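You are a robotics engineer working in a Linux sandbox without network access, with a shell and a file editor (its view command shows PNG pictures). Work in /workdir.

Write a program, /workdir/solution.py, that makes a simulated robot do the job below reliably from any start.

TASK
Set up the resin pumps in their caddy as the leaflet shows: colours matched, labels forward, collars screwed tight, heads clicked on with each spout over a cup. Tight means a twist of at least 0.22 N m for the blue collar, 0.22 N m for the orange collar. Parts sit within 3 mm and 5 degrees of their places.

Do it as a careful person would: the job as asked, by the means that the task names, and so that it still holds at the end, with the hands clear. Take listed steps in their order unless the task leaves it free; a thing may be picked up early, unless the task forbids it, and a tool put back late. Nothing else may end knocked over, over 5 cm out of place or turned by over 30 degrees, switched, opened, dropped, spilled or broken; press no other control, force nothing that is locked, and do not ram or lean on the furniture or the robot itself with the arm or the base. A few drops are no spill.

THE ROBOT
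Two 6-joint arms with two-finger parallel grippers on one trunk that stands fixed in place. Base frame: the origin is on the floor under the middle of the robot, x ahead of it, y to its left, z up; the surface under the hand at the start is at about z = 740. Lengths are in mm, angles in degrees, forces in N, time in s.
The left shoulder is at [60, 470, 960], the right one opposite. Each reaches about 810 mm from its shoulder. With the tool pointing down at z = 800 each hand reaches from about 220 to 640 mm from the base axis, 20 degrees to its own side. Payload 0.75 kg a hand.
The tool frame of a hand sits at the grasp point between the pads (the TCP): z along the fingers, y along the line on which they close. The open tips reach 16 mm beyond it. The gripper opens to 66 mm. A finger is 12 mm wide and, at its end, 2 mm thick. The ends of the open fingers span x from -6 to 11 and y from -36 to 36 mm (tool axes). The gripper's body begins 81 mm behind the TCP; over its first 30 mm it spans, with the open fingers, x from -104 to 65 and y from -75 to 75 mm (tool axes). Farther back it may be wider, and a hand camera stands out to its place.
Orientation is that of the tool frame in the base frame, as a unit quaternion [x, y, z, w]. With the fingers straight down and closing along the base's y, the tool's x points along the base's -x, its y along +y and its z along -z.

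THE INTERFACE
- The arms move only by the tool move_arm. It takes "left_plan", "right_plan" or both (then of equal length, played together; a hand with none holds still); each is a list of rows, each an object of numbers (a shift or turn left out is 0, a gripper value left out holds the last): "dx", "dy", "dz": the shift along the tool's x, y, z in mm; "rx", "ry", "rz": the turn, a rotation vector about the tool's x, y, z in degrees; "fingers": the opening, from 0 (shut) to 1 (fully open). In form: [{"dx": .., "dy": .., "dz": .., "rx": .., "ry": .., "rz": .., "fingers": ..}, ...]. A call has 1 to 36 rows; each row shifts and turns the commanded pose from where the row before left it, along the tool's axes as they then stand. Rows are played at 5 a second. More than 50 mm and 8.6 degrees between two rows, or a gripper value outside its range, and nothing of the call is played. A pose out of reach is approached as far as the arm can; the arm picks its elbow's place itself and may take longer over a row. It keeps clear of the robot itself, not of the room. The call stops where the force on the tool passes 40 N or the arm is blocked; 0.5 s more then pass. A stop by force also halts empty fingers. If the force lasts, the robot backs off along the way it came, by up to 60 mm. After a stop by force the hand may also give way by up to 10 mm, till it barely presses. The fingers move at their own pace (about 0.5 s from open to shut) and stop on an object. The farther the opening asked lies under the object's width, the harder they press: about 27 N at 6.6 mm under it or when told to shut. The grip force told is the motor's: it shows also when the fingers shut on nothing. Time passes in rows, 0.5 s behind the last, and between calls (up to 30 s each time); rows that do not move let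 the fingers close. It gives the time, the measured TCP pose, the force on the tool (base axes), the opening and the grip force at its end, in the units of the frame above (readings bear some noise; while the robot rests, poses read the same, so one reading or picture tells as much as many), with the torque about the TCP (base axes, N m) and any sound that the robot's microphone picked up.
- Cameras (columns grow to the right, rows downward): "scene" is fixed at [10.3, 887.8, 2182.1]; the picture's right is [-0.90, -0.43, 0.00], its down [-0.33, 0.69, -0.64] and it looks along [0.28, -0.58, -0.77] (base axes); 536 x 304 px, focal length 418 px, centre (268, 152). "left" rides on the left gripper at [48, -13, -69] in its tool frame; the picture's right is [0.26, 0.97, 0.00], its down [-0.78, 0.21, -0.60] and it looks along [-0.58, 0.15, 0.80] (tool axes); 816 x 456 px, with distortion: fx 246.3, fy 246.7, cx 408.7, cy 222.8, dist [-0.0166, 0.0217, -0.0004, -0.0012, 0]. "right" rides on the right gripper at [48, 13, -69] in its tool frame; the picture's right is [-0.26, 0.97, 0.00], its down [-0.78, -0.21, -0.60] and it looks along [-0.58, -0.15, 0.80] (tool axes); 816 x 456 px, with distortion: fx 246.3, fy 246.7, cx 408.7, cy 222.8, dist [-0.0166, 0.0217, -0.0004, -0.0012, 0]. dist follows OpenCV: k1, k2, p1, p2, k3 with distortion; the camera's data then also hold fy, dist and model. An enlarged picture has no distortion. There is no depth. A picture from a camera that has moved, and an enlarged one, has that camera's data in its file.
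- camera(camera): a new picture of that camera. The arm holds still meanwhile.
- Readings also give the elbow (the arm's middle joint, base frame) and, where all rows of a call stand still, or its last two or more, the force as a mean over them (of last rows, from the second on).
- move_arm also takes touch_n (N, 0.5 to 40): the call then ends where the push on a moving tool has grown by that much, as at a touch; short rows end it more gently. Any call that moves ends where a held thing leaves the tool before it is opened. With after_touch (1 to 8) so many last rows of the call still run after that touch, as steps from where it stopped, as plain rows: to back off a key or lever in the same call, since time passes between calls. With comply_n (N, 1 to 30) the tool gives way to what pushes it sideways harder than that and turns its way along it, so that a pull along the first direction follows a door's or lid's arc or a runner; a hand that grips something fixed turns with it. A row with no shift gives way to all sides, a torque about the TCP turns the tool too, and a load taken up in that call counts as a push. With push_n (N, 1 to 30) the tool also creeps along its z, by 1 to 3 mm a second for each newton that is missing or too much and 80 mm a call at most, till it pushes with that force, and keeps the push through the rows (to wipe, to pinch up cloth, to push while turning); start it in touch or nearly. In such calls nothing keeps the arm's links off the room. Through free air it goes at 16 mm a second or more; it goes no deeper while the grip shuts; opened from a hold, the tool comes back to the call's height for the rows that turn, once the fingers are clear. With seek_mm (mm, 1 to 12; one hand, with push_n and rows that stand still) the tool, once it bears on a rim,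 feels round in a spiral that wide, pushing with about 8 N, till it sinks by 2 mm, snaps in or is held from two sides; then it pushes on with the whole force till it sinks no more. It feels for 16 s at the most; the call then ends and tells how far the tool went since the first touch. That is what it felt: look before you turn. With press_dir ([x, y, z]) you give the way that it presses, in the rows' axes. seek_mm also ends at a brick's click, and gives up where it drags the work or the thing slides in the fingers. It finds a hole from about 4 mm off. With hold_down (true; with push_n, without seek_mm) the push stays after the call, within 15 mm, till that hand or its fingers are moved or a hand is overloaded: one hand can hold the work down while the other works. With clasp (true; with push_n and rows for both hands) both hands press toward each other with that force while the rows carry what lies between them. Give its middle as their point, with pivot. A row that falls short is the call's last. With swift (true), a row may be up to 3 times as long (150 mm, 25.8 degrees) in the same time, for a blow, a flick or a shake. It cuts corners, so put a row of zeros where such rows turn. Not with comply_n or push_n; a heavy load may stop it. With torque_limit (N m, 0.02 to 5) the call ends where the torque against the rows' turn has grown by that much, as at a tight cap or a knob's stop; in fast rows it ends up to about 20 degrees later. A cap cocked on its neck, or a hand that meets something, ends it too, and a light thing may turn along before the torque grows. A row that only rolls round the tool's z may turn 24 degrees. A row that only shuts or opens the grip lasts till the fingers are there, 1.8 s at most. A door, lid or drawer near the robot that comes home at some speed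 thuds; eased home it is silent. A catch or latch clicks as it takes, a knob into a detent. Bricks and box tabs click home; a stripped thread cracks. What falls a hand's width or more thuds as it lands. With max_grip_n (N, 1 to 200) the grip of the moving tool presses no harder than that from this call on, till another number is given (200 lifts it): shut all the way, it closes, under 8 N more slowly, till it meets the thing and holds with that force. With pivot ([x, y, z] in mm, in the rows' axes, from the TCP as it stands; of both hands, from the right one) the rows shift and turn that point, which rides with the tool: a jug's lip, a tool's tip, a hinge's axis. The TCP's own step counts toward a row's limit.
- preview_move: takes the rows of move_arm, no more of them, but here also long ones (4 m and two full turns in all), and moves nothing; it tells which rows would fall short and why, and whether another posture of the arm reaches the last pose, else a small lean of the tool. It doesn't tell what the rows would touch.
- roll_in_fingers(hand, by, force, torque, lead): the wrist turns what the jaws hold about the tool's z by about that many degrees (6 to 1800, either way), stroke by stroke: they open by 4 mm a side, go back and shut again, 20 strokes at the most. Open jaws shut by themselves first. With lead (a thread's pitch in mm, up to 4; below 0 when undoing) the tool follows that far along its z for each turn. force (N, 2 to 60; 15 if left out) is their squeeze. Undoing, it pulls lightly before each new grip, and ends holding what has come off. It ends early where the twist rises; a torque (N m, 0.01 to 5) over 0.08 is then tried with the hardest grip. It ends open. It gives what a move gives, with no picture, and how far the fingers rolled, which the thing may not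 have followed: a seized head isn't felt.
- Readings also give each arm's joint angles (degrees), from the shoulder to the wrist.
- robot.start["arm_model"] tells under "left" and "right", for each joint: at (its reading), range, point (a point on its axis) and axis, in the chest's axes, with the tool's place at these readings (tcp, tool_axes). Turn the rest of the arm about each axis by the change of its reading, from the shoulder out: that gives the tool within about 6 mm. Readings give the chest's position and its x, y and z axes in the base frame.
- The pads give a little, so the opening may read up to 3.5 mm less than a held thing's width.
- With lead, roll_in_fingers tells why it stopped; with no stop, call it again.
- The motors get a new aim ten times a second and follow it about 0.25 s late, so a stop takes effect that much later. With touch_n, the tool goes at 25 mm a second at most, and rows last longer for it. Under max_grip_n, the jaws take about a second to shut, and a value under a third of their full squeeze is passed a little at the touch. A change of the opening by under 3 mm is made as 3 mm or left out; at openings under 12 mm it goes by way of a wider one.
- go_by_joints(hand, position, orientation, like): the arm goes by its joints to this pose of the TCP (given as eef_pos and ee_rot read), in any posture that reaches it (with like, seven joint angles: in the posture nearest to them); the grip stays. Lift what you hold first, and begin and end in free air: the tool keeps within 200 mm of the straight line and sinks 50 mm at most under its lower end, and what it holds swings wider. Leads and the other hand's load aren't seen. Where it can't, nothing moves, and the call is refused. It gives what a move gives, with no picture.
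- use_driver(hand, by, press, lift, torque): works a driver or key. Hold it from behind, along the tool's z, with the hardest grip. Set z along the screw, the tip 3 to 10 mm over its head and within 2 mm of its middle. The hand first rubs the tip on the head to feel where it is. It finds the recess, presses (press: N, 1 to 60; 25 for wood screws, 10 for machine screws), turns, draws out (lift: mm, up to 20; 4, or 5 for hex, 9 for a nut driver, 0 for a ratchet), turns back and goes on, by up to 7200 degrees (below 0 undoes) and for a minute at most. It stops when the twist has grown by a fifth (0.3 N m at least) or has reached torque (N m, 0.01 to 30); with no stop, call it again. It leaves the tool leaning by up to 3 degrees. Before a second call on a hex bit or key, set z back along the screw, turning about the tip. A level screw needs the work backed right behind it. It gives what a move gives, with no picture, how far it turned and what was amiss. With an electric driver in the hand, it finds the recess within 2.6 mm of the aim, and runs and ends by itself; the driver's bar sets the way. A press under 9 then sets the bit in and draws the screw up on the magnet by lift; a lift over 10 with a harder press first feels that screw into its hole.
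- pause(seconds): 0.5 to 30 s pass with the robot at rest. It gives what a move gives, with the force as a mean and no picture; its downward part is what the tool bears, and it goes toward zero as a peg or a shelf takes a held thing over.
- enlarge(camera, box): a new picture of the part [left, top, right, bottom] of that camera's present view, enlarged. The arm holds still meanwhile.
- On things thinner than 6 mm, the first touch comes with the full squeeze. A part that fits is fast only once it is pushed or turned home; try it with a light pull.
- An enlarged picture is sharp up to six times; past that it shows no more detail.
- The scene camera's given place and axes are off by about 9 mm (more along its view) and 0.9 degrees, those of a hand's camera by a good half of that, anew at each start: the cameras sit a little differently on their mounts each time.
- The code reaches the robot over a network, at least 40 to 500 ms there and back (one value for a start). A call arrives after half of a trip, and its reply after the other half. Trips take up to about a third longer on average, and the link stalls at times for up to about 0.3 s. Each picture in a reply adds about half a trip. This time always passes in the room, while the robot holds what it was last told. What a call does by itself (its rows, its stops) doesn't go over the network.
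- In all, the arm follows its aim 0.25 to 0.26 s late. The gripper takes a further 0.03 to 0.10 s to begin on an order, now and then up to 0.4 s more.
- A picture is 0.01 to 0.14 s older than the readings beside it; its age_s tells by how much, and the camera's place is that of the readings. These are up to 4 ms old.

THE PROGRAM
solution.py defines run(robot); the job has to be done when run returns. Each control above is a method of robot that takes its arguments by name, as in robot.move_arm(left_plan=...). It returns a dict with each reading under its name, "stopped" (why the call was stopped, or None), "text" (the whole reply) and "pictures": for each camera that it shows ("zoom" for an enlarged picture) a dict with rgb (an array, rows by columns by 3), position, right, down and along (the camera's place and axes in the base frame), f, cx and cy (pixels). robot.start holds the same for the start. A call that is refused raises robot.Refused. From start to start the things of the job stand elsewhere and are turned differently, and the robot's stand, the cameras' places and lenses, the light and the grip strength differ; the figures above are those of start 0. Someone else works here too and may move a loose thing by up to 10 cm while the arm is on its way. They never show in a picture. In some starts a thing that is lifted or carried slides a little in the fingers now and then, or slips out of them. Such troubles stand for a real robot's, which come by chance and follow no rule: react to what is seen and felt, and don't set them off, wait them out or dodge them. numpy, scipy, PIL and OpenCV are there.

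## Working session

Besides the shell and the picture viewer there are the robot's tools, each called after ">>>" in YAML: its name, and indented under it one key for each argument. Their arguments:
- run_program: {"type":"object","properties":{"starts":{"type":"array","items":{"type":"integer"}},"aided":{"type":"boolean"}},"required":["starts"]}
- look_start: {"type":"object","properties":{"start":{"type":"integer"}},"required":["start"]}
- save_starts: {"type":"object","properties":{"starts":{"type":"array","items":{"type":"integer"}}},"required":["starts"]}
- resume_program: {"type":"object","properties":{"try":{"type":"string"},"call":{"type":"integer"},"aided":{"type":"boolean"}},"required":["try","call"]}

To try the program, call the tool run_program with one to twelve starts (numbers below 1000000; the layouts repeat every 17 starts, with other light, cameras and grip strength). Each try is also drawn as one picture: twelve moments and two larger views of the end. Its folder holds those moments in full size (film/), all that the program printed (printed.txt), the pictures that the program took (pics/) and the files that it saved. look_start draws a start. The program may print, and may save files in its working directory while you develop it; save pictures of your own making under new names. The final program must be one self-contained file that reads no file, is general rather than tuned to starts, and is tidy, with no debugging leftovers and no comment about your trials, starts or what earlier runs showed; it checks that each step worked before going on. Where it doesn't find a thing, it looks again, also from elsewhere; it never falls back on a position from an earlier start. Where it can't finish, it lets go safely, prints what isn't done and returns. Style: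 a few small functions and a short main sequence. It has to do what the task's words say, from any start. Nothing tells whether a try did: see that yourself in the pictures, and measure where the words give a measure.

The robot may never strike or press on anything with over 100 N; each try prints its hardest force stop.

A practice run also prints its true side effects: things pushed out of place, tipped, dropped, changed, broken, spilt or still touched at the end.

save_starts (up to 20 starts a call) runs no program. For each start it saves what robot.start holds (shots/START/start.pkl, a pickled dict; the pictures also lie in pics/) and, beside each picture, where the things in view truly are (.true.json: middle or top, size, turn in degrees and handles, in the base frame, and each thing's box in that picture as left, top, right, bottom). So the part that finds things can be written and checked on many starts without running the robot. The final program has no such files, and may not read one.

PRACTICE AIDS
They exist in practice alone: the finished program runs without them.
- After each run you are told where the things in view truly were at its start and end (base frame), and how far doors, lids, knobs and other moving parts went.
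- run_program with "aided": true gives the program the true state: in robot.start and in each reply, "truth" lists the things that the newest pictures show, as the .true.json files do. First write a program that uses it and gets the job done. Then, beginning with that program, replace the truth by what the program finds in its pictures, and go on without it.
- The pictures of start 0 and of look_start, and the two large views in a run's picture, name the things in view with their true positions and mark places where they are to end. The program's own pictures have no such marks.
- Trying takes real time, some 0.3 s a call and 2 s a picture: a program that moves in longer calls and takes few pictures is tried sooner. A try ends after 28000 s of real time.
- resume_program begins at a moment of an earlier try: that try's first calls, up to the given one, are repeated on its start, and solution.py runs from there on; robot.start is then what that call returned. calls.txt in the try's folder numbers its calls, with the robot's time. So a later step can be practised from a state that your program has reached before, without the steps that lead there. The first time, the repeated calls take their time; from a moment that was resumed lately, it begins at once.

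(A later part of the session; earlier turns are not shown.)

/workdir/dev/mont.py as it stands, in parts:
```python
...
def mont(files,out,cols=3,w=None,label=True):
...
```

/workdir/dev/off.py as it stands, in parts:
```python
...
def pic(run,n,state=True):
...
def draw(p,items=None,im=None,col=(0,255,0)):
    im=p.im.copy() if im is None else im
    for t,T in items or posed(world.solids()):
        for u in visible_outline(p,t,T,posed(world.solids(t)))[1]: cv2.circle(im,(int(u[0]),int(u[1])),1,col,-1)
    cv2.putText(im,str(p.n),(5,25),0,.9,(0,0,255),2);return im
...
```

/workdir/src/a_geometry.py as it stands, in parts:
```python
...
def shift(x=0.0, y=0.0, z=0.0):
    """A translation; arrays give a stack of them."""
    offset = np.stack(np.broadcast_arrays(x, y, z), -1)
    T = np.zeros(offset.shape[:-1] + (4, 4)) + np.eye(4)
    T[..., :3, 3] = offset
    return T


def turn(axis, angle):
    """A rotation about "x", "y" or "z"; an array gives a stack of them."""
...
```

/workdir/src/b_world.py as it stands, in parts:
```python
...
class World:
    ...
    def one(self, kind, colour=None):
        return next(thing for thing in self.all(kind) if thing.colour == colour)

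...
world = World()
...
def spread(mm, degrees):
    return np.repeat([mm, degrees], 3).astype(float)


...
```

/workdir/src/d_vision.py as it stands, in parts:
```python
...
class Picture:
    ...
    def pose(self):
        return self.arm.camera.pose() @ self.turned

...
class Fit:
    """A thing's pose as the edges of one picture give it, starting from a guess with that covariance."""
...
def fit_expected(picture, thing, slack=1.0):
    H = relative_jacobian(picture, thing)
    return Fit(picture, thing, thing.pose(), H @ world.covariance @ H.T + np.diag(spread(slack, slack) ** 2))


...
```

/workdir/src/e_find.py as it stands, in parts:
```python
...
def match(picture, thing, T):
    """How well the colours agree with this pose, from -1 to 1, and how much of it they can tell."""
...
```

```bash
cd /workdir; cat src/i_hands.py
```

```text
# ---------------------------------------------------------------- taking and letting go

HEADROOM = {"bottle": 4, "pump": 4, "collar": 7.5, "head": 7.5, "cup": 4}  # how far above its place a thing may bear
NUDGED = np.array([1, 1, 0.1, 0.1, 0.1, 0.5])  # how far the work may have shifted a thing that stands in it
SHEEN = np.array([1.5, 0, 1.5, 0, 2, 0])  # how far a cup's glossy sides mislead the camera of the hand that holds it


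def has_moved(thing, before):
    change = untwist(inv(before) @ thing.pose())
    return norm(thing.middle() - carry(before, thing.centre)) > 14 or norm(change[3:]) > 14


def approach(arm, thing, grip, opening, posture):
    """Goes to a posture short of a grip and then closer, making sure that the thing is still there."""
    before = thing.pose()
    make_way(arm)
    go(arm, posture, opening)
    for short in (BACK_OFF, 0.55 * BACK_OFF):
        settle(arm, thing.pose() @ grip @ shift(z=-short), 3, tries=2)
        if not recognise(arm, thing) or has_moved(thing, before):
            raise Trouble(f"the {thing} is not where it was")
    settle(arm, thing.pose() @ grip @ shift(z=-short), 2.5, tries=2)


def close_on(arm, thing, grip, width, posture):
    """Moves in from a posture short of the grip and pinches the thing."""
    approach(arm, thing, grip, opening_for(width), posture)
    if settle(arm, thing.pose() @ grip, 2.2, tries=4, blocked=7) < 5:
        centre(arm, thing.pose() @ grip)
        set_fingers(arm, 0, max_grip_n=SQUEEZE[thing.kind])
        if -7 < arm.opening - width < 8:
            return
    thing.loosen(spread(5, 5) if thing.kind in LIES else FLAT / 5)
    let_go(arm, opening_for(width))
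    raise Trouble(f"the fingers did not get hold of the {thing}")


def hold(arm, thing, grip):
    """From now on the thing goes with this hand."""
    thing.put(arm.pose() @ inv(grip), spread(2, 3), arm)
    arm.held, arm.width = thing, arm.opening


def still_holds(arm):
    return arm.opening > arm.width - 5


def check_grip(arm, *also, slid=1.0):
    """Measures how the held thing sits in the fingers; gives whether it showed, and a picture with these points too."""
    thing = arm.held
    if not still_holds(arm):
        raise Trouble(f"the {thing} has slipped out of the fingers")
    thing.loosen(slid * spread(1.5, 2))
    picture = photograph(arm, np.vstack([thing.marks(100, 15), *also]))
    return confirm(picture, thing) or refit(picture, thing), picture


def let_go(arm, opening):
    """Opens the fingers and draws them back."""
    if arm.held and arm.held.parent is arm:
        arm.held.put(arm.held.pose(), spread(3, 4))
    set_fingers(arm, opening)
    arm.held = None
    slide(arm, arm.pose() @ shift(z=-BACK_OFF))


def pick_up(thing, options, grip):
    """Lifts a thing; the first time that it then doesn't show in the fingers as it should, it is put back down."""
    arm, (pose, width) = options.arm, options.grips.one(grip)
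    try:
        close_on(arm, thing, pose, width, options.q[0][grip])
    except Trouble:
        options.grips.costs[:, options.grips.widths == width] += 1
        raise
    thing.taken_from = thing.pose()
    hold(arm, thing, pose)
    low = arm.pose()
    slide(arm, shift(z=LIFT[thing.kind]) @ low, 10)
    if not (check_grip(arm)[0] or thing.kind == "pump" or thing.put_back):
        thing.put_back = True
        ease_down(arm, low, np.zeros(3), LIFT[thing.kind], loose=False)
        let_go(arm, opening_for(width))
        raise Trouble(f"the {thing} has slid in the fingers")


def hand_over(giver, grip, width):
    """Passes what one hand holds to the other, which takes it with this grip."""
    thing, taker = giver.held, giver.other()
    offering, waiting = meeting(giver, thing, grip)
    go(giver, offering)
    check_grip(giver)
    close_on(taker, thing, grip, width, waiting)
    hold(taker, thing, grip)
    let_go(giver, opening_for(giver.width))
    check_grip(taker)
    park(giver)


def landmarks(base):
    """The things that show where a base is: with a pump, also its bottle and the collar that is screwed onto that."""
    if base.kind != "pump":
        return [base]
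    collar = world.one("collar", base.colour)
    return [world.one("bottle", base.colour), base] + [collar] * collar.fast


def compare(arm, place, watched):
    """Measures the held thing against the base of its place."""
    thing = arm.held
    seat = carry(place.pose(), thing.corners[thing.corners[:, 2] > -20] * 1.2)
    seen, *pictures = check_grip(arm, seat, slid=0.2)
    if watched:
        thing.loosen(SHEEN * (thing.kind == "cup"))
        pictures.append(photograph(arm.other(), np.vstack([thing.marks(100, 10 if seen else 40), seat])))
        seen = confirm(pictures[1], thing) or refit(pictures[1], thing) or seen
    if place.base and not seen:
        raise Trouble(f"the {thing} does not show in the fingers")
    if place.base and not sum(confirm(picture, mark) for picture in pictures for mark in landmarks(place.base)):
        base = landmarks(place.base)[0]
        before = base.pose()
        if not recognise(arm.other() if watched else arm, base) or has_moved(base, before):
            raise Trouble(f"the {base} is not where it was")


def vagueness(thing, base):
    """The level direction in which it is least clear where a thing's foot is over a base, as long as the doubt."""
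    foot = carry(thing.pose(), thing.corners[:, 2].min() * UP)[0]
    H = (adjoint(shift(*-foot)) @ (thing.jacobian() - base.jacobian()))[:2]
    sizes, ways = np.linalg.eigh(H @ world.covariance @ H.T)
    return np.r_[ways[:, -1], 0] * np.sqrt(sizes[-1])


def call_watcher(arm, place, directions):
    """Brings the other hand's camera to look at a place from a side not yet listed, and lists it; tells whether it could."""
    spot, vague = place.pose()[:3, 3] + 20 * UP, unit(vagueness(arm.held, place.base))
    unlike = directions[-2:] + [spot - arm.camera.pose()[:3, 3], vague - 0.45 * UP, -vague - 0.45 * UP]
    with contextlib.suppress(Trouble):
        watcher = look([arm.other()], spot, 160, 65, unlike, arm.held, place.heights[0])
        directions.append(spot - watcher.camera.pose()[:3, 3])
        return True


def size_up(arm, place, directions):
    """Measures the held thing against its place from one side after another till that is clear; tells whether it is watched."""
    watched = False
    landmarks(place.base)[0].loosen(NUDGED)
    for _ in range(3):
        watched = call_watcher(arm, place, directions) or watched
        compare(arm, place, watched)
        if norm(vagueness(arm.held, place.base)) < 1.3:
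            break
    return watched


def wiggle(arm, point):
    """Moves this point of the tool round a small spiral and back to its middle; gives why it stopped, if it did."""
    angles = np.arange(0, 1100, 45)
    spiral = carry(turn("z", angles), [(1, 0, 0)])[:, 0] * np.interp(angles, (0, 900, 1080), (1.5, 4.5, 0))[:, None]
    return follow(arm, [fine_step(arm, point, aside, weights=(4, 4, 0.2)) for aside in spiral], 2, 1)


def ease_down(arm, goal, point, rim, loose=True):
    """Lowers the tool towards goal in small steps till it bears on something; gives how far it stays above.

    Till it is past the rim, the wrist steers it; where a loose fit catches, it is wiggled once.
    """
    def miss():
        return (carry(goal, point) - carry(arm.pose(), point))[0]

    reach = -arm.screws(arm.pose()[:3, 3])[2, 1]
    pressed, waited, wiggles = 0, 0, int(loose)
    while miss()[2] < 1.5:
        height, steering, sink = -miss()[2], 0.7 * (-miss()[2] > rim - 3 and pressed < 3), 0
        if pressed < 0.66 * reach + 2 * (wiggles < loose) + 8 * (height > rim + 5):
            waited = waited + 1 if height < rim + 7 and steering * norm(miss()[:2]) > 1 and waited < 2 else 0
            sink, turning = 0 if waited else 3, untwist(goal @ inv(arm.pose()))[3:] * steering
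            move = np.r_[miss()[:2] * steering, -sink]
            if follow(arm, [fine_step(arm, point, move, turning, (4, 4, 1 if sink else 0.2), sink > 0)]):
                raise Trouble(f"the {arm.name} hand was stopped")
        elif wiggles and height > 3:
            wiggle(arm, point)
            wiggles -= 1
        else:
            break
        sunk = height + miss()[2]
        pressed = 0 if sunk > 2.5 else max(pressed + sink - sunk, 0)
    if pressed > 3:
        strain_by(arm, np.eye(6)[1] * (1 - pressed) / reach)
    return -miss()[2]


def askew(thing, place):
    return angle_between(thing.pose()[:3, 2], place.pose()[:3, 2]) > 8


def has_tipped(arm, place):
    """A cup is held so lightly that it turns in the fingers, rather than stop the hand, when it catches."""
    return arm.held.kind == "cup" and check_grip(arm, slid=2)[0] and askew(arm.held, place)


def bring_over(arm, place):
    """Carries the held thing to above its place; gives the turn in which it will sit."""
    thing = arm.held
    grips = Grips(inv(thing.local)[None], [arm.width], place.extra[:, None])
    options = Options(arm, thing, place.pose(), place.heights[0], grips)
    options.costs += detour(options, arm.joints(), options.q[2])
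    heading = next(options.ranked(), None)
    if heading is None:
        raise Trouble(f"the {thing} cannot be set down as it is held")
    make_way(arm)
    go(arm, options.q[2][heading])
    check_grip(arm)
    return turn("z", HEADINGS[heading[0]])


def lower(arm, place, heading, watched):
    """Lowers the held thing into its place, looking on the way; if it tips or catches, lifts it and gives False."""
    thing = arm.held
    for height in place.heights:
        goal = shift(z=height) @ place.pose() @ heading @ inv(thing.local)
        if askew(thing, place) or settle(arm, goal, 2.5, carry(thing.local, -height * UP), tries=2, blocked=8) > 10:
            break
        compare(arm, place, watched)
    else:
        above = ease_down(arm, place.pose() @ heading @ inv(thing.local), thing.local[:3, 3], height - 10)
        if not place.base or above < HEADROOM[thing.kind] and not has_tipped(arm, place):
            return True
    slide(arm, shift(z=place.heights[0] + place.pose()[2, 3] - thing.pose()[2, 3]) @ arm.pose(), 10)
    return False


def set_down(arm, place):
    """Sets the held thing down in its place; starts anew, watched from another side, if it turns in the fingers or catches."""
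    thing, directions = arm.held, []
    if place.base:
        thing.seats[place.base] = place.local
    for _ in range(4):
        heading = bring_over(arm, place)
        if not askew(thing, place) and lower(arm, place, heading, place.base and size_up(arm, place, directions)):
            thing.put(likeness(thing, place.pose() @ heading, thing.pose()), spread(2, 3), place.base)
            return make_way(arm)
    raise Trouble(f"the {thing} does not go into its place")


def plan_drag(thing, frame, grips):
    """The options, grip and shift that best drag a thing into the open; the grips are given in a frame on it."""
    drags = turn("z", HEADINGS)[:, None] @ shift(np.arange(10, 71, 10)) @ turn("z", -HEADINGS)[:, None]
    ends, choices = carry(drags[:, -1], thing.middle())[:, 0], []
    ways = np.flatnonzero(in_work_area(ends - (60, 0, 0)))
    for arm in world.arms:
        options = Options(arm, thing, frame, 10, grips)
        distances = options.room.tree.query
        free = distances(carry(drags, thing.marks(60)))[0].min(2).sum(1) + 3 * distances(ends + 80 * UP)[0]
        for grip, way in itertools.product(itertools.islice(options.ranked(), 25), ways):
            pose, width = grips.one(grip)
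            path = follow_range(arm, options.room, drags[way] @ frame @ pose, options.q[1][grip], width)
            if len(path) == len(drags[way]):
                choices.append((options.costs[grip] + 2 * strain(path[-1]) - free[way] / 50, options, grip, drags[way, -1]))
    if not choices:
        raise Trouble(f"no grip takes the {thing}")
    return min(choices, key=lambda choice: choice[0])[1:]


def pinch_foot(bottle):
    """Takes a lying bottle by its foot, for a long reach aslant and with the very tips, and drags it; gives the shift."""
    lean, side, short = combos(range(-90, 91, 10), (-16, -8, 0, 8, 16), (0, 5, 10))
    poses = shift(z=14) @ turn("y", lean) @ turn("x", side) @ shift(z=-short)
    grips = Grips(poses, 0 * lean + 56, np.abs(side) / 8 + short / 10, (0, 90, 180, 270))
    options, grip, drag = plan_drag(bottle, bottle.pose(), grips)
    close_on(options.arm, bottle, *grips.one(grip), options.q[0][grip])
    slide(options.arm, drag @ options.arm.pose(), 8)
    let_go(options.arm, FULL_OPENING)
    return drag


def hook_top(thing):
    """Drags a thing with the fingertips on it or in its hole; they stand a little apart, so that shutting frees it."""
    top = shift(*thing.middle()[:2], thing.marks(300)[:, 2].max() - 3)
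    lean, roll = combos(range(0, 51, 10), range(0, 360, 30))
    tips = Grips(turn("y", 180 + lean) @ turn("z", roll) @ shift(*-FINGERTIPS), 0 * lean, lean / 20)
    options, grip, drag = plan_drag(thing, top, tips)
    arm, pose = options.arm, inv(thing.pose()) @ top @ tips.poses[grip]
    approach(arm, thing, pose, 5, options.q[0][grip])
    settle(arm, shift(z=9) @ thing.pose() @ pose, 2, tries=3)
    ease_down(arm, shift(z=-7) @ thing.pose() @ pose, FINGERTIPS, 8, loose=False)
    for move in (shift(z=-6), drag, shift(z=12)):
        slide(arm, move @ arm.pose(), 8)
    let_go(arm, 0)
    return drag


def draw_out(thing):
    """Drags a thing that no grip lifts out into the open."""
    drag = pinch_foot(thing) if thing.kind == "bottle" else hook_top(thing)
    thing.put(drag @ thing.pose(), spread(8, 12))


def carry_towards(thing, goal):
    """Takes a thing to its place or, failing that, to where it can be taken better."""
    for padding in (PADDING, 0, -4):
        cost, options, grip, second, place = plan_transfer(thing, goal, padding)
        if np.isfinite(cost):
            break
    else:
        return draw_out(thing)
    arm = options.arm
    pick_up(thing, options, grip)
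    if second:
        hand_over(arm, *options.grips.one(second))
        arm = arm.other()
    set_down(arm, place)
    let_go(arm, opening_for(arm.width))


def lay_aside(arm):
    """Leaves what the hand holds in a free place far from the caddy or where it came from, as low as the hand can go."""
    thing, caddy = arm.held, world.one("caddy")
    with contextlib.suppress(Trouble):
        slide(arm, shift(z=LIFT[thing.kind]) @ arm.pose())
    places = sorted(rest_places(thing), key=lambda place: -norm(place.pose()[:3, 3] - caddy.middle()))
    places += [Place(thing, None, thing.taken_from, (LIFT[thing.kind], 10)), *lying_places(arm)]
    for spare, place in itertools.product((0, 5, 12, 30), places):
        with contextlib.suppress(Trouble):
            if still_holds(arm):
                return set_down(arm, Place(thing, place.base, shift(z=spare) @ place.local, place.heights, place.extra))


def recover():
    """Empties the hands after a step has gone wrong, and sees whether the caddy has been moved."""
    for arm in world.arms:
        thing = arm.held
        if thing:
            if still_holds(arm):
                lay_aside(arm)
            lost = not still_holds(arm)
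            with contextlib.suppress(Trouble):
                let_go(arm, opening_for(arm.width))
            thing.known = not lost
    locate(world.one("caddy"), 1)


# ---------------------------------------------------------------- drawing the caddy within reach

WORK_PLACE = np.array([335.0, -75.0, 180.0])
LAG_PER_MM = 2.3


def flat_pose(place):
    return shift(place[..., 0], place[..., 1], TABLE) @ turn("z", place[..., 2])


@functools.cache
def caddy_grips(caddy):
    """Grips on the two inner pocket walls together, and for a long reach on one outer wall."""
    y, flip, lean, side = combos((12, 20, 28, 36, 44), (90, -90), range(-40, 41, 10), (-14, -7, 0, 7, 14))
    tips = turn("y", 180 + lean) @ turn("x", side) @ shift(z=-13)
    both = shift(0, y, 25 + np.abs(side) / 3) @ turn("z", flip) @ tips
    one = [shift(x, y, 26) @ turn("z", flip) @ tips for x in (-86, 86)]
    cost = np.abs(side) / 5 + np.abs(lean) / 40
    grips = Grips(np.vstack([both] + one), np.repeat([52.5, 4.8, 4.8], len(y)), np.r_[cost, cost + 9, cost + 9], [0])
    hands = {width: hand_pieces(1, opening_for(width))[5:] for width in set(grips.widths)}
    cross_walls = caddy.cloud[np.abs(caddy.cloud[:, 1] - POCKET["blue"][1]) > 28]
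    for kind, width in enumerate(grips.widths):
        gap = -depth_inside(hands[width], carry(inv(grips.poses[0, kind]), cross_walls))
        grips.costs[0, kind] += 2 * ramp(gap, 14, 5) if gap > 5 else np.inf
    return grips


def caddy_way(caddy, room):
    """Poses along which the caddy slides to the work place, as clear of other things as can be."""
    start = np.r_[caddy.pose()[:2, 3], WORK_PLACE[2] + wrap(yaw_of(caddy.pose()) - WORK_PLACE[2])]
    rim, draw = caddy.pieces[0].skin(14), np.random.default_rng(0)
    rim = rim[(rim[:, 2] < 8) & (np.abs(rim[:, :2] / (110, 75)).max(1) > 0.9)]
    best, least = np.array([start + (WORK_PLACE - start) * share for share in (0, 0.3, 0.6, 1)]), np.inf
    for trial in range(600):
        stops = best + draw.normal(size=(4, 3)) * np.outer((0, 1, 1, 0.3), (1, 1, 0.6)) * trial * (600 - trial) / 4000
        path = np.vstack([np.linspace(a, b, 12, endpoint=False) for a, b in zip(stops, stops[1:])] + [stops[-1]])
        points = carry(flat_pose(path), rim)
        gaps = np.minimum(room.tree.query(points, distance_upper_bound=30)[0], points[..., 0] - STAND_FRONT).min(1)
        tight, length = ramp(gaps, 30, 0), norm(np.diff(stops, axis=0) * (1, 1, 1.5), axis=1).sum()
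        cost = (8 * np.maximum(tight - tight[0] * (gaps[0] < 20) / 2, 0).max() ** 2 + 4 * tight.mean()
                + length / 150 + norm((stops[-1] - WORK_PLACE) / (15, 20, 8)) ** 2)
        if cost < least:
            best, least, way = stops, cost, path
    return flat_pose(way)


def haul(arm, room, poses, width):
    """Takes the hand that holds the caddy through these poses; gives by how much the caddy's turn lags at the end.

    The lag shows in how far the walls prise the fingers open, and the hand turns on by as much.
    A hand that pushes away from its shoulder dips, so it is aimed higher.
    """
    shut, lead, lag = arm.opening, 0, 0
    reach = norm(poses[:, :2, 3] - arm.shoulder[:2], axis=1)
    poses = shift(z=np.clip(reach - np.minimum.accumulate(reach), 0, 5)) @ poses
    for part in np.array_split(poses, 3) + [poses[[-1] * 4]] * 2:
        turned = turn("z", np.linspace(lead, lag, len(part) + 1)[1:]) @ part
        turned[:, :3, 3] = part[:, :3, 3]
        path = follow_range(arm, room, turned, arm.joints(), width)
        stopped = not len(path) or follow(arm, path, 8, 3)
        lead, lag = lag, -np.sign(arm.torque[2]) * LAG_PER_MM * max(arm.opening - shut, 0) * (width > 10)
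        if stopped or len(path) < len(part):
            break
    return lag


def drag_caddy(caddy, leeway):
    """Takes the caddy by its pocket walls as far along its way as one grip allows; tells whether it was there."""
    arm = by_nearness(caddy.middle())[0]
    locate(caddy, 1, [arm])
    options = Options(arm, caddy, caddy.pose(), 10, caddy_grips(caddy))
    way = caddy_way(caddy, options.room)
    if norm(untwist(inv(caddy.pose()) @ way[-1]) / (22, 22, 99, 99, 99, 10)) < leeway:
        return True
    choices = []
    for grip in itertools.islice(options.ranked(), 60):
        width = options.grips.widths[grip[1]]
        path = follow_range(arm, options.room, way @ options.grips.poses[grip], options.q[1][grip], width)
        if len(path) > 3:
            choices.append((options.costs[grip] + strain(path).mean() - 12 * len(path) / len(way), grip, width, len(path)))
    if not choices:
        raise Trouble("the caddy is out of reach")
    _, grip, width, count = min(choices)
    options.grips.costs[grip] += 1
    close_on(arm, caddy, options.grips.poses[grip], width, options.q[0][grip])
    lag = haul(arm, options.room, way[:count if width > 10 else min(count, 12)] @ inv(way[0]) @ arm.pose(), width)
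    T = shift(*arm.pose()[:3, 3]) @ turn("z", -lag) @ shift(*-arm.pose()[:3, 3]) @ arm.pose() @ inv(options.grips.poses[grip])
    caddy.put(flat_pose(np.r_[T[:2, 3], yaw_of(T)]), FLAT / 3)
    relax(arm)
    let_go(arm, opening_for(width))
    return False
```

```bash
cd /workdir; cat src/a_geometry.py src/b_world.py; cat dev/off.py
```

```text
"""Sets up two resin pumps in their caddy: bottles, pumps, collars, heads and cups.

The hand cameras fit solid models to their pictures. One Kalman filter holds the
poses of all things together with the errors of both arms. Grips and paths are
chosen by reach and clearance, and every step is looked at before the next begins.
Lengths are in mm, angles in degrees, forces in N.
"""
import contextlib
import functools
import itertools
import re

import cv2
import numpy as np
from numpy.linalg import inv, norm
from scipy.spatial import ConvexHull, cKDTree
from scipy.spatial.transform import Rotation

TABLE = 740.0
STAND_FRONT, STAND_TOP, MAST_X, MAST_RADIUS = 180.0, 835.0, -180.0, 110.0
NEAREST_WALL = 620.0
WORK_AREA = ((180, -640), (760, 520))
COLOURS = ("blue", "orange")
UP = np.array([0.0, 0.0, 1.0])


class Trouble(Exception):
    """A step did not go as it should."""


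# ---------------------------------------------------------------- rigid motions

def shift(x=0.0, y=0.0, z=0.0):
    """A translation; arrays give a stack of them."""
    offset = np.stack(np.broadcast_arrays(x, y, z), -1)
    T = np.zeros(offset.shape[:-1] + (4, 4)) + np.eye(4)
    T[..., :3, 3] = offset
    return T


def turn(axis, angle):
    """A rotation about "x", "y" or "z"; an array gives a stack of them."""
    i, j = {"x": (1, 2), "y": (2, 0), "z": (0, 1)}[axis]
    angle = np.radians(angle)
    T = np.zeros(np.shape(angle) + (4, 4)) + np.eye(4)
    T[..., i, i] = T[..., j, j] = np.cos(angle)
    T[..., j, i], T[..., i, j] = np.sin(angle), -np.sin(angle)
    return T


def twist(v):
    """The motion with shift v[:3] and rotation vector v[3:]."""
    T = shift(*v[:3])
    T[:3, :3] = cv2.Rodrigues(np.radians(np.array(v[3:], float)))[0]
    return T


def untwist(T):
    return np.r_[T[:3, 3], Rotation.from_matrix(T[:3, :3]).as_rotvec(degrees=True)]


def adjoint(T):
    """Takes a small twist from the axes of T to the axes in which T is given."""
    A = np.zeros((6, 6))
    A[:3, :3] = A[3:, 3:] = T[:3, :3]
    A[:3, 3:] = np.radians(np.cross(T[:3, 3], T[:3, :3].T).T)
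    return A


def carry(T, points):
    """The points moved by T, or by each of a stack."""
    return np.atleast_2d(points) @ np.swapaxes(T[..., :3, :3], -1, -2) + T[..., None, :3, 3]


def unit(v):
    return v / (norm(v, axis=-1, keepdims=True) + 1e-12)


def angle_between(a, b):
    return np.degrees(np.arccos(np.clip((unit(a) * unit(b)).sum(-1), -1, 1)))


def aligning(a, b):
    """The least rotation that takes direction a to direction b, or a stack of them."""
    turns = unit(np.cross(a, b) + 1e-12) * angle_between(a, b)[..., None]
    T = np.zeros((*turns.shape[:-1], 4, 4)) + np.eye(4)
    T[..., :3, :3] = Rotation.from_rotvec(turns.reshape(-1, 3), degrees=True).as_matrix().reshape(*turns.shape, 3)
    return T


def combos(*values):
    """All combinations of the values, as one array for each argument."""
    return np.array(list(itertools.product(*values)), float).T


def yaw_of(T):
    return np.degrees(np.arctan2(T[1, 0], T[0, 0]))


def wrap(angle):
    return (angle + 180) % 360 - 180


# ---------------------------------------------------------------- solid models

def ball_around(points):
    centre = (points.min(0) + points.max(0)) / 2
    return centre, norm(points - centre, axis=1).max()


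class Piece:
    """A convex solid of one colour."""

    def __init__(self, corners, colour):
        self.corners, self.colour = np.array(corners, float), colour
        hull = ConvexHull(self.corners)
        self.planes = np.unique(hull.equations.round(4), axis=0)
        self.faces = self.corners[hull.simplices]
        self.centre, self.radius = ball_around(self.corners)

    def skin(self, gap):
        """Points on the surface, about this far apart."""
        points = []
        for face in self.faces:
            a, b, c = np.roll(face, -norm(face[[1, 2, 0]] - face[[2, 0, 1]], axis=1).argmin(), 0)
            along = np.linspace(0, 1, int(2 * max(norm(b - a), norm(c - a)) / gap) + 2)
            across = np.linspace(0, 1, int(2 * norm(c - b) / gap) + 2)
            points.append(a + along[:, None, None] * (b - a + across[:, None] * (c - b)))
        points = np.vstack([self.corners] + [p.reshape(-1, 3) for p in points])
        return points[np.unique(np.round(points / gap), axis=0, return_index=True)[1]]


def box(xs, ys, zs, colour, bevel=0.0):
    corners = combos(xs, ys, zs).T
    if not bevel:
        return Piece(corners, colour)
    outward = np.sign(corners - corners.mean(0))[:, None]
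    rounding = unit(combos((0, 1), (0, 1), (0, 1)).T[1:]) - 1
    return Piece((corners[:, None] + outward * bevel * rounding).reshape(-1, 3), colour)


def lathe(profile, colour, at=np.eye(4), sides=32):
    """A body of revolution about z through the (radius, height) pairs."""
    rings = turn("z", np.arange(sides) * 360 / sides)
    corners = carry(rings, [(1.003 * r, 0, z) for r, z in profile]).reshape(-1, 3)
    return Piece(carry(at, corners), colour)


def hole(radius, z, at=np.eye(4)):
    return lathe([(radius, z - 0.02), (radius, z + 0.02)], "hole", at)


def rod(start, end, radius, colour, round_end=False):
    way = np.subtract(end, start)
    dome = [(0.87 * radius, norm(way) + 0.5 * radius), (0.5 * radius, norm(way) + 0.87 * radius)]
    profile = [(radius, 0), (radius, norm(way))] + (dome if round_end else [])
    return lathe(profile, colour, shift(*start) @ aligning(UP, way), 20)


POCKET = {"blue": (-55, 28), "orange": (55, 28)}
RING = {"blue": (-55, -34), "orange": (55, -34)}
RACK_HOLE = {"blue": (40, 75, 132), "orange": (-40, 75, 132)}
FINGER = [(16, (-2.3, 7.7), (-0.06, 1.58)), (-22, (-16, 15.3), (3.75, 18.4)),
          (-45, (-26, 28), (5, 28)), (-73, (-20, 20), (5, 30))]
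FINGERTIPS = np.array([2.7, 0, 16])
CADDY_FLOOR, POCKET_RIM, BOTTLE_HEIGHT, STEM_TOP = 16, 40, 128, 35.8
BOTTLE_WEIGHT = (0, 0, 55)
LABEL = np.array([(-23.0, -28, 30), (23, -28, 30), (23, -28, 98), (-23, -28, 98)])


def caddy_pieces():
    pieces = [box((-110, 110), (-75, 75), (0, CADDY_FLOOR), "dark", 2)]
    span, height = np.array([-33.5, 33.5]), (CADDY_FLOOR, POCKET_RIM)
    for colour in COLOURS:
        x, y = POCKET[colour]
        for wall in (np.array([-33.5, -28.75]), np.array([28.75, 33.5])):
            pieces += [box(x + wall, y + span, height, colour), box(x + span, y + wall, height, colour)]
        at = shift(*RING[colour])
        pieces += [lathe([(21, CADDY_FLOOR), (21, 24)], "white", at), hole(16.4, 24, at)]
    return pieces


def board_pieces():
    return [box((-100, 100), (-110, 110), (0, 8), "wood")]


def rack_pieces(*hanging):
    """The pump rack, with the tops of the pumps of these colours."""
    pieces = board_pieces() + [box((-75, 75), (55, 95), (114, 132), "wood")]
    pieces += [Piece(piece.corners + RACK_HOLE[colour], colour) for colour in hanging for piece in pump_pieces(colour)[:3]]
    pieces += [box(xs, (55, 95), (8, 114), "wood") for xs in ((-75, -65), (65, 75))]
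    for x in (-15, 60):
        pieces += [lathe([(4, 8), (4, 30)], "wood", shift(x, -54), 12),
                   box((x - 8, x + 8), (-17, -11), (8, 32), "wood")]
    return pieces


def leaflet_pieces():
    return [Piece([(x, y + back, z) for x in (-210, 210) for y, z in ((-96.5, 0), (45, 263))
                   for back in (0, 3)], "paper")]


def bottle_pieces(colour=None, face=0):
    """A bottle, with a label of this colour on one of its four faces if that is known."""
    label = carry(turn("z", 90 * face), np.vstack([LABEL, LABEL - (0, 0.2, 0)]))
    return [box((-28, 28), (-28, 28), (0, 108.5), "cream", 4.4),
            lathe([(13.7, 108.5), (13.7, 125.5), (13.2, BOTTLE_HEIGHT)], "cream"),
            hole(10.4, BOTTLE_HEIGHT)] + ([Piece(label, colour)] if colour else [])


def pump_pieces(colour):
    return [lathe([(13, 0), (13, 1.6)], colour), lathe([(7, 1.6), (7, 15)], colour),
            lathe([(4, 15), (4, 35.3), (3.5, STEM_TOP)], colour),
            lathe([(3, -41), (9, -32), (9, 0)], "tube"), lathe([(1.2, -120), (3, -117.5), (3, -41)], "tube", sides=16)]


def collar_pieces(colour):
    return [lathe([(17.85, 0), (17.85, 16.4), (17, 17.5)], colour), hole(7.6, 17.5), hole(14.5, 0)]


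def head_pieces(colour):
    return [lathe([(8.5, 0), (8.5, 12.5)], colour), hole(5.1, 0),
            lathe([(8.5, 12.5), (13, 15.4), (13, 21.5), (11.8, 25)], colour),
            rod((8, 0, 20.2), (58.2, 0, 18), 3.5, colour, round_end=True),
            rod((58.2, 0, 18), (62.4, 0, 7.8), 3.5, colour)]


def cup_pieces():
    return [lathe([(13.8, 0), (19, 42.3)], "yellow")]


def hand_pieces(side, opening):
    """Fingers, rail, motor, wrist, camera and housing of the hand on this side of the robot."""
    housing = [(x, y, z) for y in (-23, 23) for x, z in ((-100, -102), (-114, -126), (-74, -153), (-56, -122))]
    pieces = [box((-22, 26), (-75, 75), (-99, -73), "robot"), box((-60, 24), (-25, 25), (-142, -99), "robot"),
              lathe([(36, -230), (36, -142)], "robot", sides=8), Piece(housing, "robot"),
              box((40, 65), (-13 * side - 12, -13 * side + 12), (-92, -70), "robot")]
    for sign in (-1, 1):
        sections = [[(x, sign * (y + opening / 2), z) for x in xs for y in ys] for z, xs, ys in FINGER]
        pieces += [Piece(sections[0] + sections[1], "finger"), Piece(sum(sections[1:], []), "robot")]
    return pieces


# ---------------------------------------------------------------- what is known of the world

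class World:
    """The robot, the things, and the covariance of all that is estimated."""

    def begin(self, robot):
        self.robot, self.frames, self.things, self.arms = robot, [], [], []
        self.covariance = np.zeros((0, 0))
        self.wall = NEAREST_WALL  # how far to the right the side wall stands

    def enrol(self, frame, spread):
        """Adds the frame's unknowns to the filter and gives their place in it."""
        count = len(self.covariance)
        self.frames.append(frame)
        self.covariance = np.pad(self.covariance, (0, len(spread)))
        block = slice(count, count + len(spread))
        self.covariance[block, block] = np.diag(np.square(spread))
        return block

    def fuse(self, residual, noise):
        """An iterated Kalman update; residual() gives the misfit and its Jacobian."""
        P, done = self.covariance, np.zeros(len(self.covariance))
        for _ in range(3):
            misfit, H = residual()
            gain = np.linalg.solve(H @ P @ H.T + noise, H @ P).T
            step = gain @ (H @ done - misfit) - done
            for frame in self.frames:
                frame.nudge(step[frame.block])
            done += step
        P = P - gain @ H @ P
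        self.covariance = (P + P.T) / 2

    def all(self, *kinds):
        return [thing for thing in self.things if thing.kind in kinds]

    def one(self, kind, colour=None):
        return next(thing for thing in self.all(kind) if thing.colour == colour)

    def solids(self, *without):
        """Everything with a known place that can hide or be hit."""
        things = self.things + [arm.hand for arm in self.arms]
        return [thing for thing in things if thing.known and thing not in without]


world = World()


class Frame:
    """A pose that is estimated relative to a parent, or to the robot's base."""

    def __init__(self, parent, local, spread):
        self.parent, self.local = parent, local
        self.block = world.enrol(self, spread)

    def pose(self):
        return self.parent.pose() @ self.local if self.parent else self.local

    def jacobian(self):
        """How the pose moves, in base axes, with each unknown of the filter."""
        J = self.parent.jacobian() if self.parent else np.zeros((6, len(world.covariance)))
        J[:, self.block] = adjoint(self.pose())
        return J

    def nudge(self, step):
        self.local = self.local @ twist(step)


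def spread(mm, degrees):
    return np.repeat([mm, degrees], 3).astype(float)


class Thing(Frame):
    """A body made of convex pieces."""

    def __init__(self, kind, pieces, colour=None):
        super().__init__(None, np.eye(4), np.zeros(6))
        self.kind, self.colour, self.known = kind, colour, False
        self.fast = False  # screwed tight or clicked on
        self.taken_from = None  # its pose before it was last picked up
        self.put_back = False  # it has been put back down for sliding in the fingers
        self.seats = {}  # for each thing that it might have dropped into: its pose on that
        self.labels = np.zeros((4, 3))  # of a bottle: how often each face showed blue, orange or blank
        self.shape(pieces)

    def shape(self, pieces):
        self.pieces, self.corners = pieces, np.vstack([piece.corners for piece in pieces])
        self.centre, self.radius = ball_around(self.corners)
        self.cloud = np.vstack([piece.skin(3 + self.radius / 50) for piece in pieces])

    def __str__(self):
        return f"{self.colour} {self.kind}" if self.colour else self.kind

    def middle(self):
        return carry(self.pose(), self.centre)[0]

    def marks(self, count, margin=0.0):
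        """Some points on the thing, in the base frame, or this much farther out."""
        points = self.cloud[::len(self.cloud) // count + 1]
        return carry(self.pose(), points + margin * unit(points - self.centre))

    def pivot(self):
        """The frame about which the thing would slide and tip: the hand that holds it, or its own middle."""
        return inv(self.local) if self.parent in world.arms else shift(*self.centre)

    def covariance(self, doubt):
        A = adjoint(self.pivot())
        return A @ np.diag(np.square(doubt)) @ A.T

    def loosen(self, doubt):
        """The thing may have moved by so much along and about the axes of its pivot."""
        world.covariance[self.block, self.block] += self.covariance(doubt)

    def put(self, T, doubt, parent=None):
        """Takes the thing to be at T and to go with parent, whatever was believed before."""
        self.parent, self.local, self.known = parent, inv(parent.pose()) @ T if parent else T, True
        world.covariance[self.block, :] = world.covariance[:, self.block] = 0
        self.loosen(doubt)


"""offline access to the program: from off import *"""
import glob,pickle,os,sys,time
for f in sorted(glob.glob('/workdir/src/*.py')): exec(compile(open(f).read(),f,'exec'))
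sys.path.insert(0,'/workdir/dev')
from mont import mont
np.set_printoptions(precision=1,suppress=True,linewidth=200)
class Fake:
    Refused=KeyError
    def __init__(s,n=0): s.start=pickle.load(open(f'/workdir/shots/{n}/start.pkl','rb'))
furnish(Fake())
def restore(d):
    for f,v in zip(world.frames,d['frames']):
        v=dict(v);p,h=v.pop('parent'),v.pop('held');f.__dict__.update(v)
        if isinstance(f,Arm): f.held=world.frames[h] if h else None;f.true_pose=None
        else: f.parent=world.frames[p] if p is not None else None
    world.covariance=d['P'].copy();world.wall=d.get('wall',690)
    for b in world.all('bottle'): b.shape(bottle_pieces(*label_of(b)))
def pic(run,n,state=True):
    d=pickle.load(open(glob.glob(f'/workdir/runs/{run}')[0]+f'/p{n:03d}.pkl','rb'))
    arm=[a for a in world.arms if a.name==d['arm']][0]
    if state: restore(d)
    else:
        for a in world.arms:
            v=[f for f in d['frames'] if f.get('name')==a.name][0];a.let_wander(norm(v['readings']-a.readings))
            for k in('readings','to_joints','leftover','opening','grey'): setattr(a,k,v[k])
            a.true_pose=None
    for a in world.arms: a.hand.shape(hand_pieces(a.side,a.opening))
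    im=cv2.imdecode(d['jpg'],1);p=Picture(arm,logarithms(im[...,::-1])-arm.grey,d['f'],d['centre']);p.im=im;p.truth=d['truth'];p.n=n;return p
def draw(p,items=None,im=None,col=(0,255,0)):
    im=p.im.copy() if im is None else im
    for t,T in items or posed(world.solids()):
        for u in visible_outline(p,t,T,posed(world.solids(t)))[1]: cv2.circle(im,(int(u[0]),int(u[1])),1,col,-1)
    cv2.putText(im,str(p.n),(5,25),0,.9,(0,0,255),2);return im
log=lambda *a:0
```

```bash
cd /workdir; cat > dev/w40.py <<'E'
from off import *
run='062_start8507'
ims=[]
for n in (124,125,126,128,131,141,145):
    p=pic(run,n)
    c=world.one('collar','blue')
    T=c.pose()
    flip=shift(*c.centre)@turn('y',180)@shift(*-c.centre)
    a=fit_expected(p,c,0.5)
    b=Fit(p,c,a.T@flip,np.diag(spread(1,1)**2))
    print(n,c.parent and c.parent.__class__.__name__,'as believed q %.2f contrast %.2f seen %.2f'%(a.quality,a.contrast,a.seen),'flipped q %.2f contrast %.2f seen %.2f'%(b.quality,b.contrast,b.seen), 'match',np.round(match(p,c,a.T),2),np.round(match(p,c,b.T),2))
    ims.append(draw(p,[(c,a.T)]));ims.append(draw(p,[(c,b.T)],col=(0,0,255)))
cv2.imwrite('/workdir/v/a.png',mont(ims,4))
E
cd dev; cat mont.py; python w40.py
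```

```text
import sys,cv2,numpy as np
def mont(files,out,cols=3,w=None,label=True):
    I=[cv2.imread(f) if isinstance(f,str) else f for f in files]
    w=w or 1900//cols
    h=max(int(i.shape[0]*w/i.shape[1]) for i in I)
    O=np.zeros((-(-len(I)//cols)*h,cols*w,3),np.uint8)
    for k,i in enumerate(I):
        j=cv2.resize(i,(w,int(i.shape[0]*w/i.shape[1])),interpolation=cv2.INTER_AREA if w<i.shape[1] else cv2.INTER_CUBIC)
        if label and isinstance(files[k],str): cv2.putText(j,files[k].split('/')[-1][:-4],(4,14),0,.5,(0,255,0),1)
        O[k//cols*h:k//cols*h+j.shape[0],k%cols*w:k%cols*w+w]=j
    cv2.imwrite(out,O)
if __name__=='__main__':
    mont(sys.argv[3:],'v/a.png',int(sys.argv[1]),int(sys.argv[2]) or None)
124 None as believed q 0.98 contrast 0.61 seen 0.86 flipped q 0.58 contrast 0.38 seen 0.83 match [0.9 0.8] [0.9 0.8]
125 None as believed q 0.63 contrast 0.39 seen 1.00 flipped q 0.66 contrast 0.38 seen 1.00 match [0.7 1. ] [0.7 1. ]
126 None as believed q 0.50 contrast 0.23 seen 1.00 flipped q 0.52 contrast 0.27 seen 1.00 match [0.7 1. ] [0.7 1. ]
128 None as believed q 0.77 contrast 0.41 seen 1.00 flipped q 0.95 contrast 0.53 seen 1.00 match [0.8 1. ] [0.7 1. ]
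131 Arm as believed q 0.78 contrast 0.49 seen 1.00 flipped q 0.90 contrast 0.50 seen 1.00 match [0.9 0.8] [0.9 0.8]
141 Thing as believed q 0.83 contrast 0.50 seen 0.93 flipped q 0.96 contrast 0.57 seen 1.00 match [0.8 0.2] [0.7 0.2]
145 Thing as believed q 0.48 contrast 0.24 seen 0.79 flipped q 0.45 contrast 0.20 seen 0.95 match [-0.4  0.1] [-0.3  0.1]Traceback (most recent call last):
  File "/workdir/dev/w40.py", line 13, in <module>
    cv2.imwrite('/workdir/v/a.png',mont(ims,4))
                                   ~~~~^^^^^^^
  File "/workdir/dev/mont.py", line 11, in mont
    cv2.imwrite(out,O)
    ~~~~~~~~~~~^^^^^^^
cv2.error: OpenCV(4.12.0) :-1: error: (-5:Bad argument) in function 'imwrite'
> Overload resolution failed:
>  - Expected 'filename' to be a str or path-like object
>  - Expected 'filename' to be a str or path-like object
```

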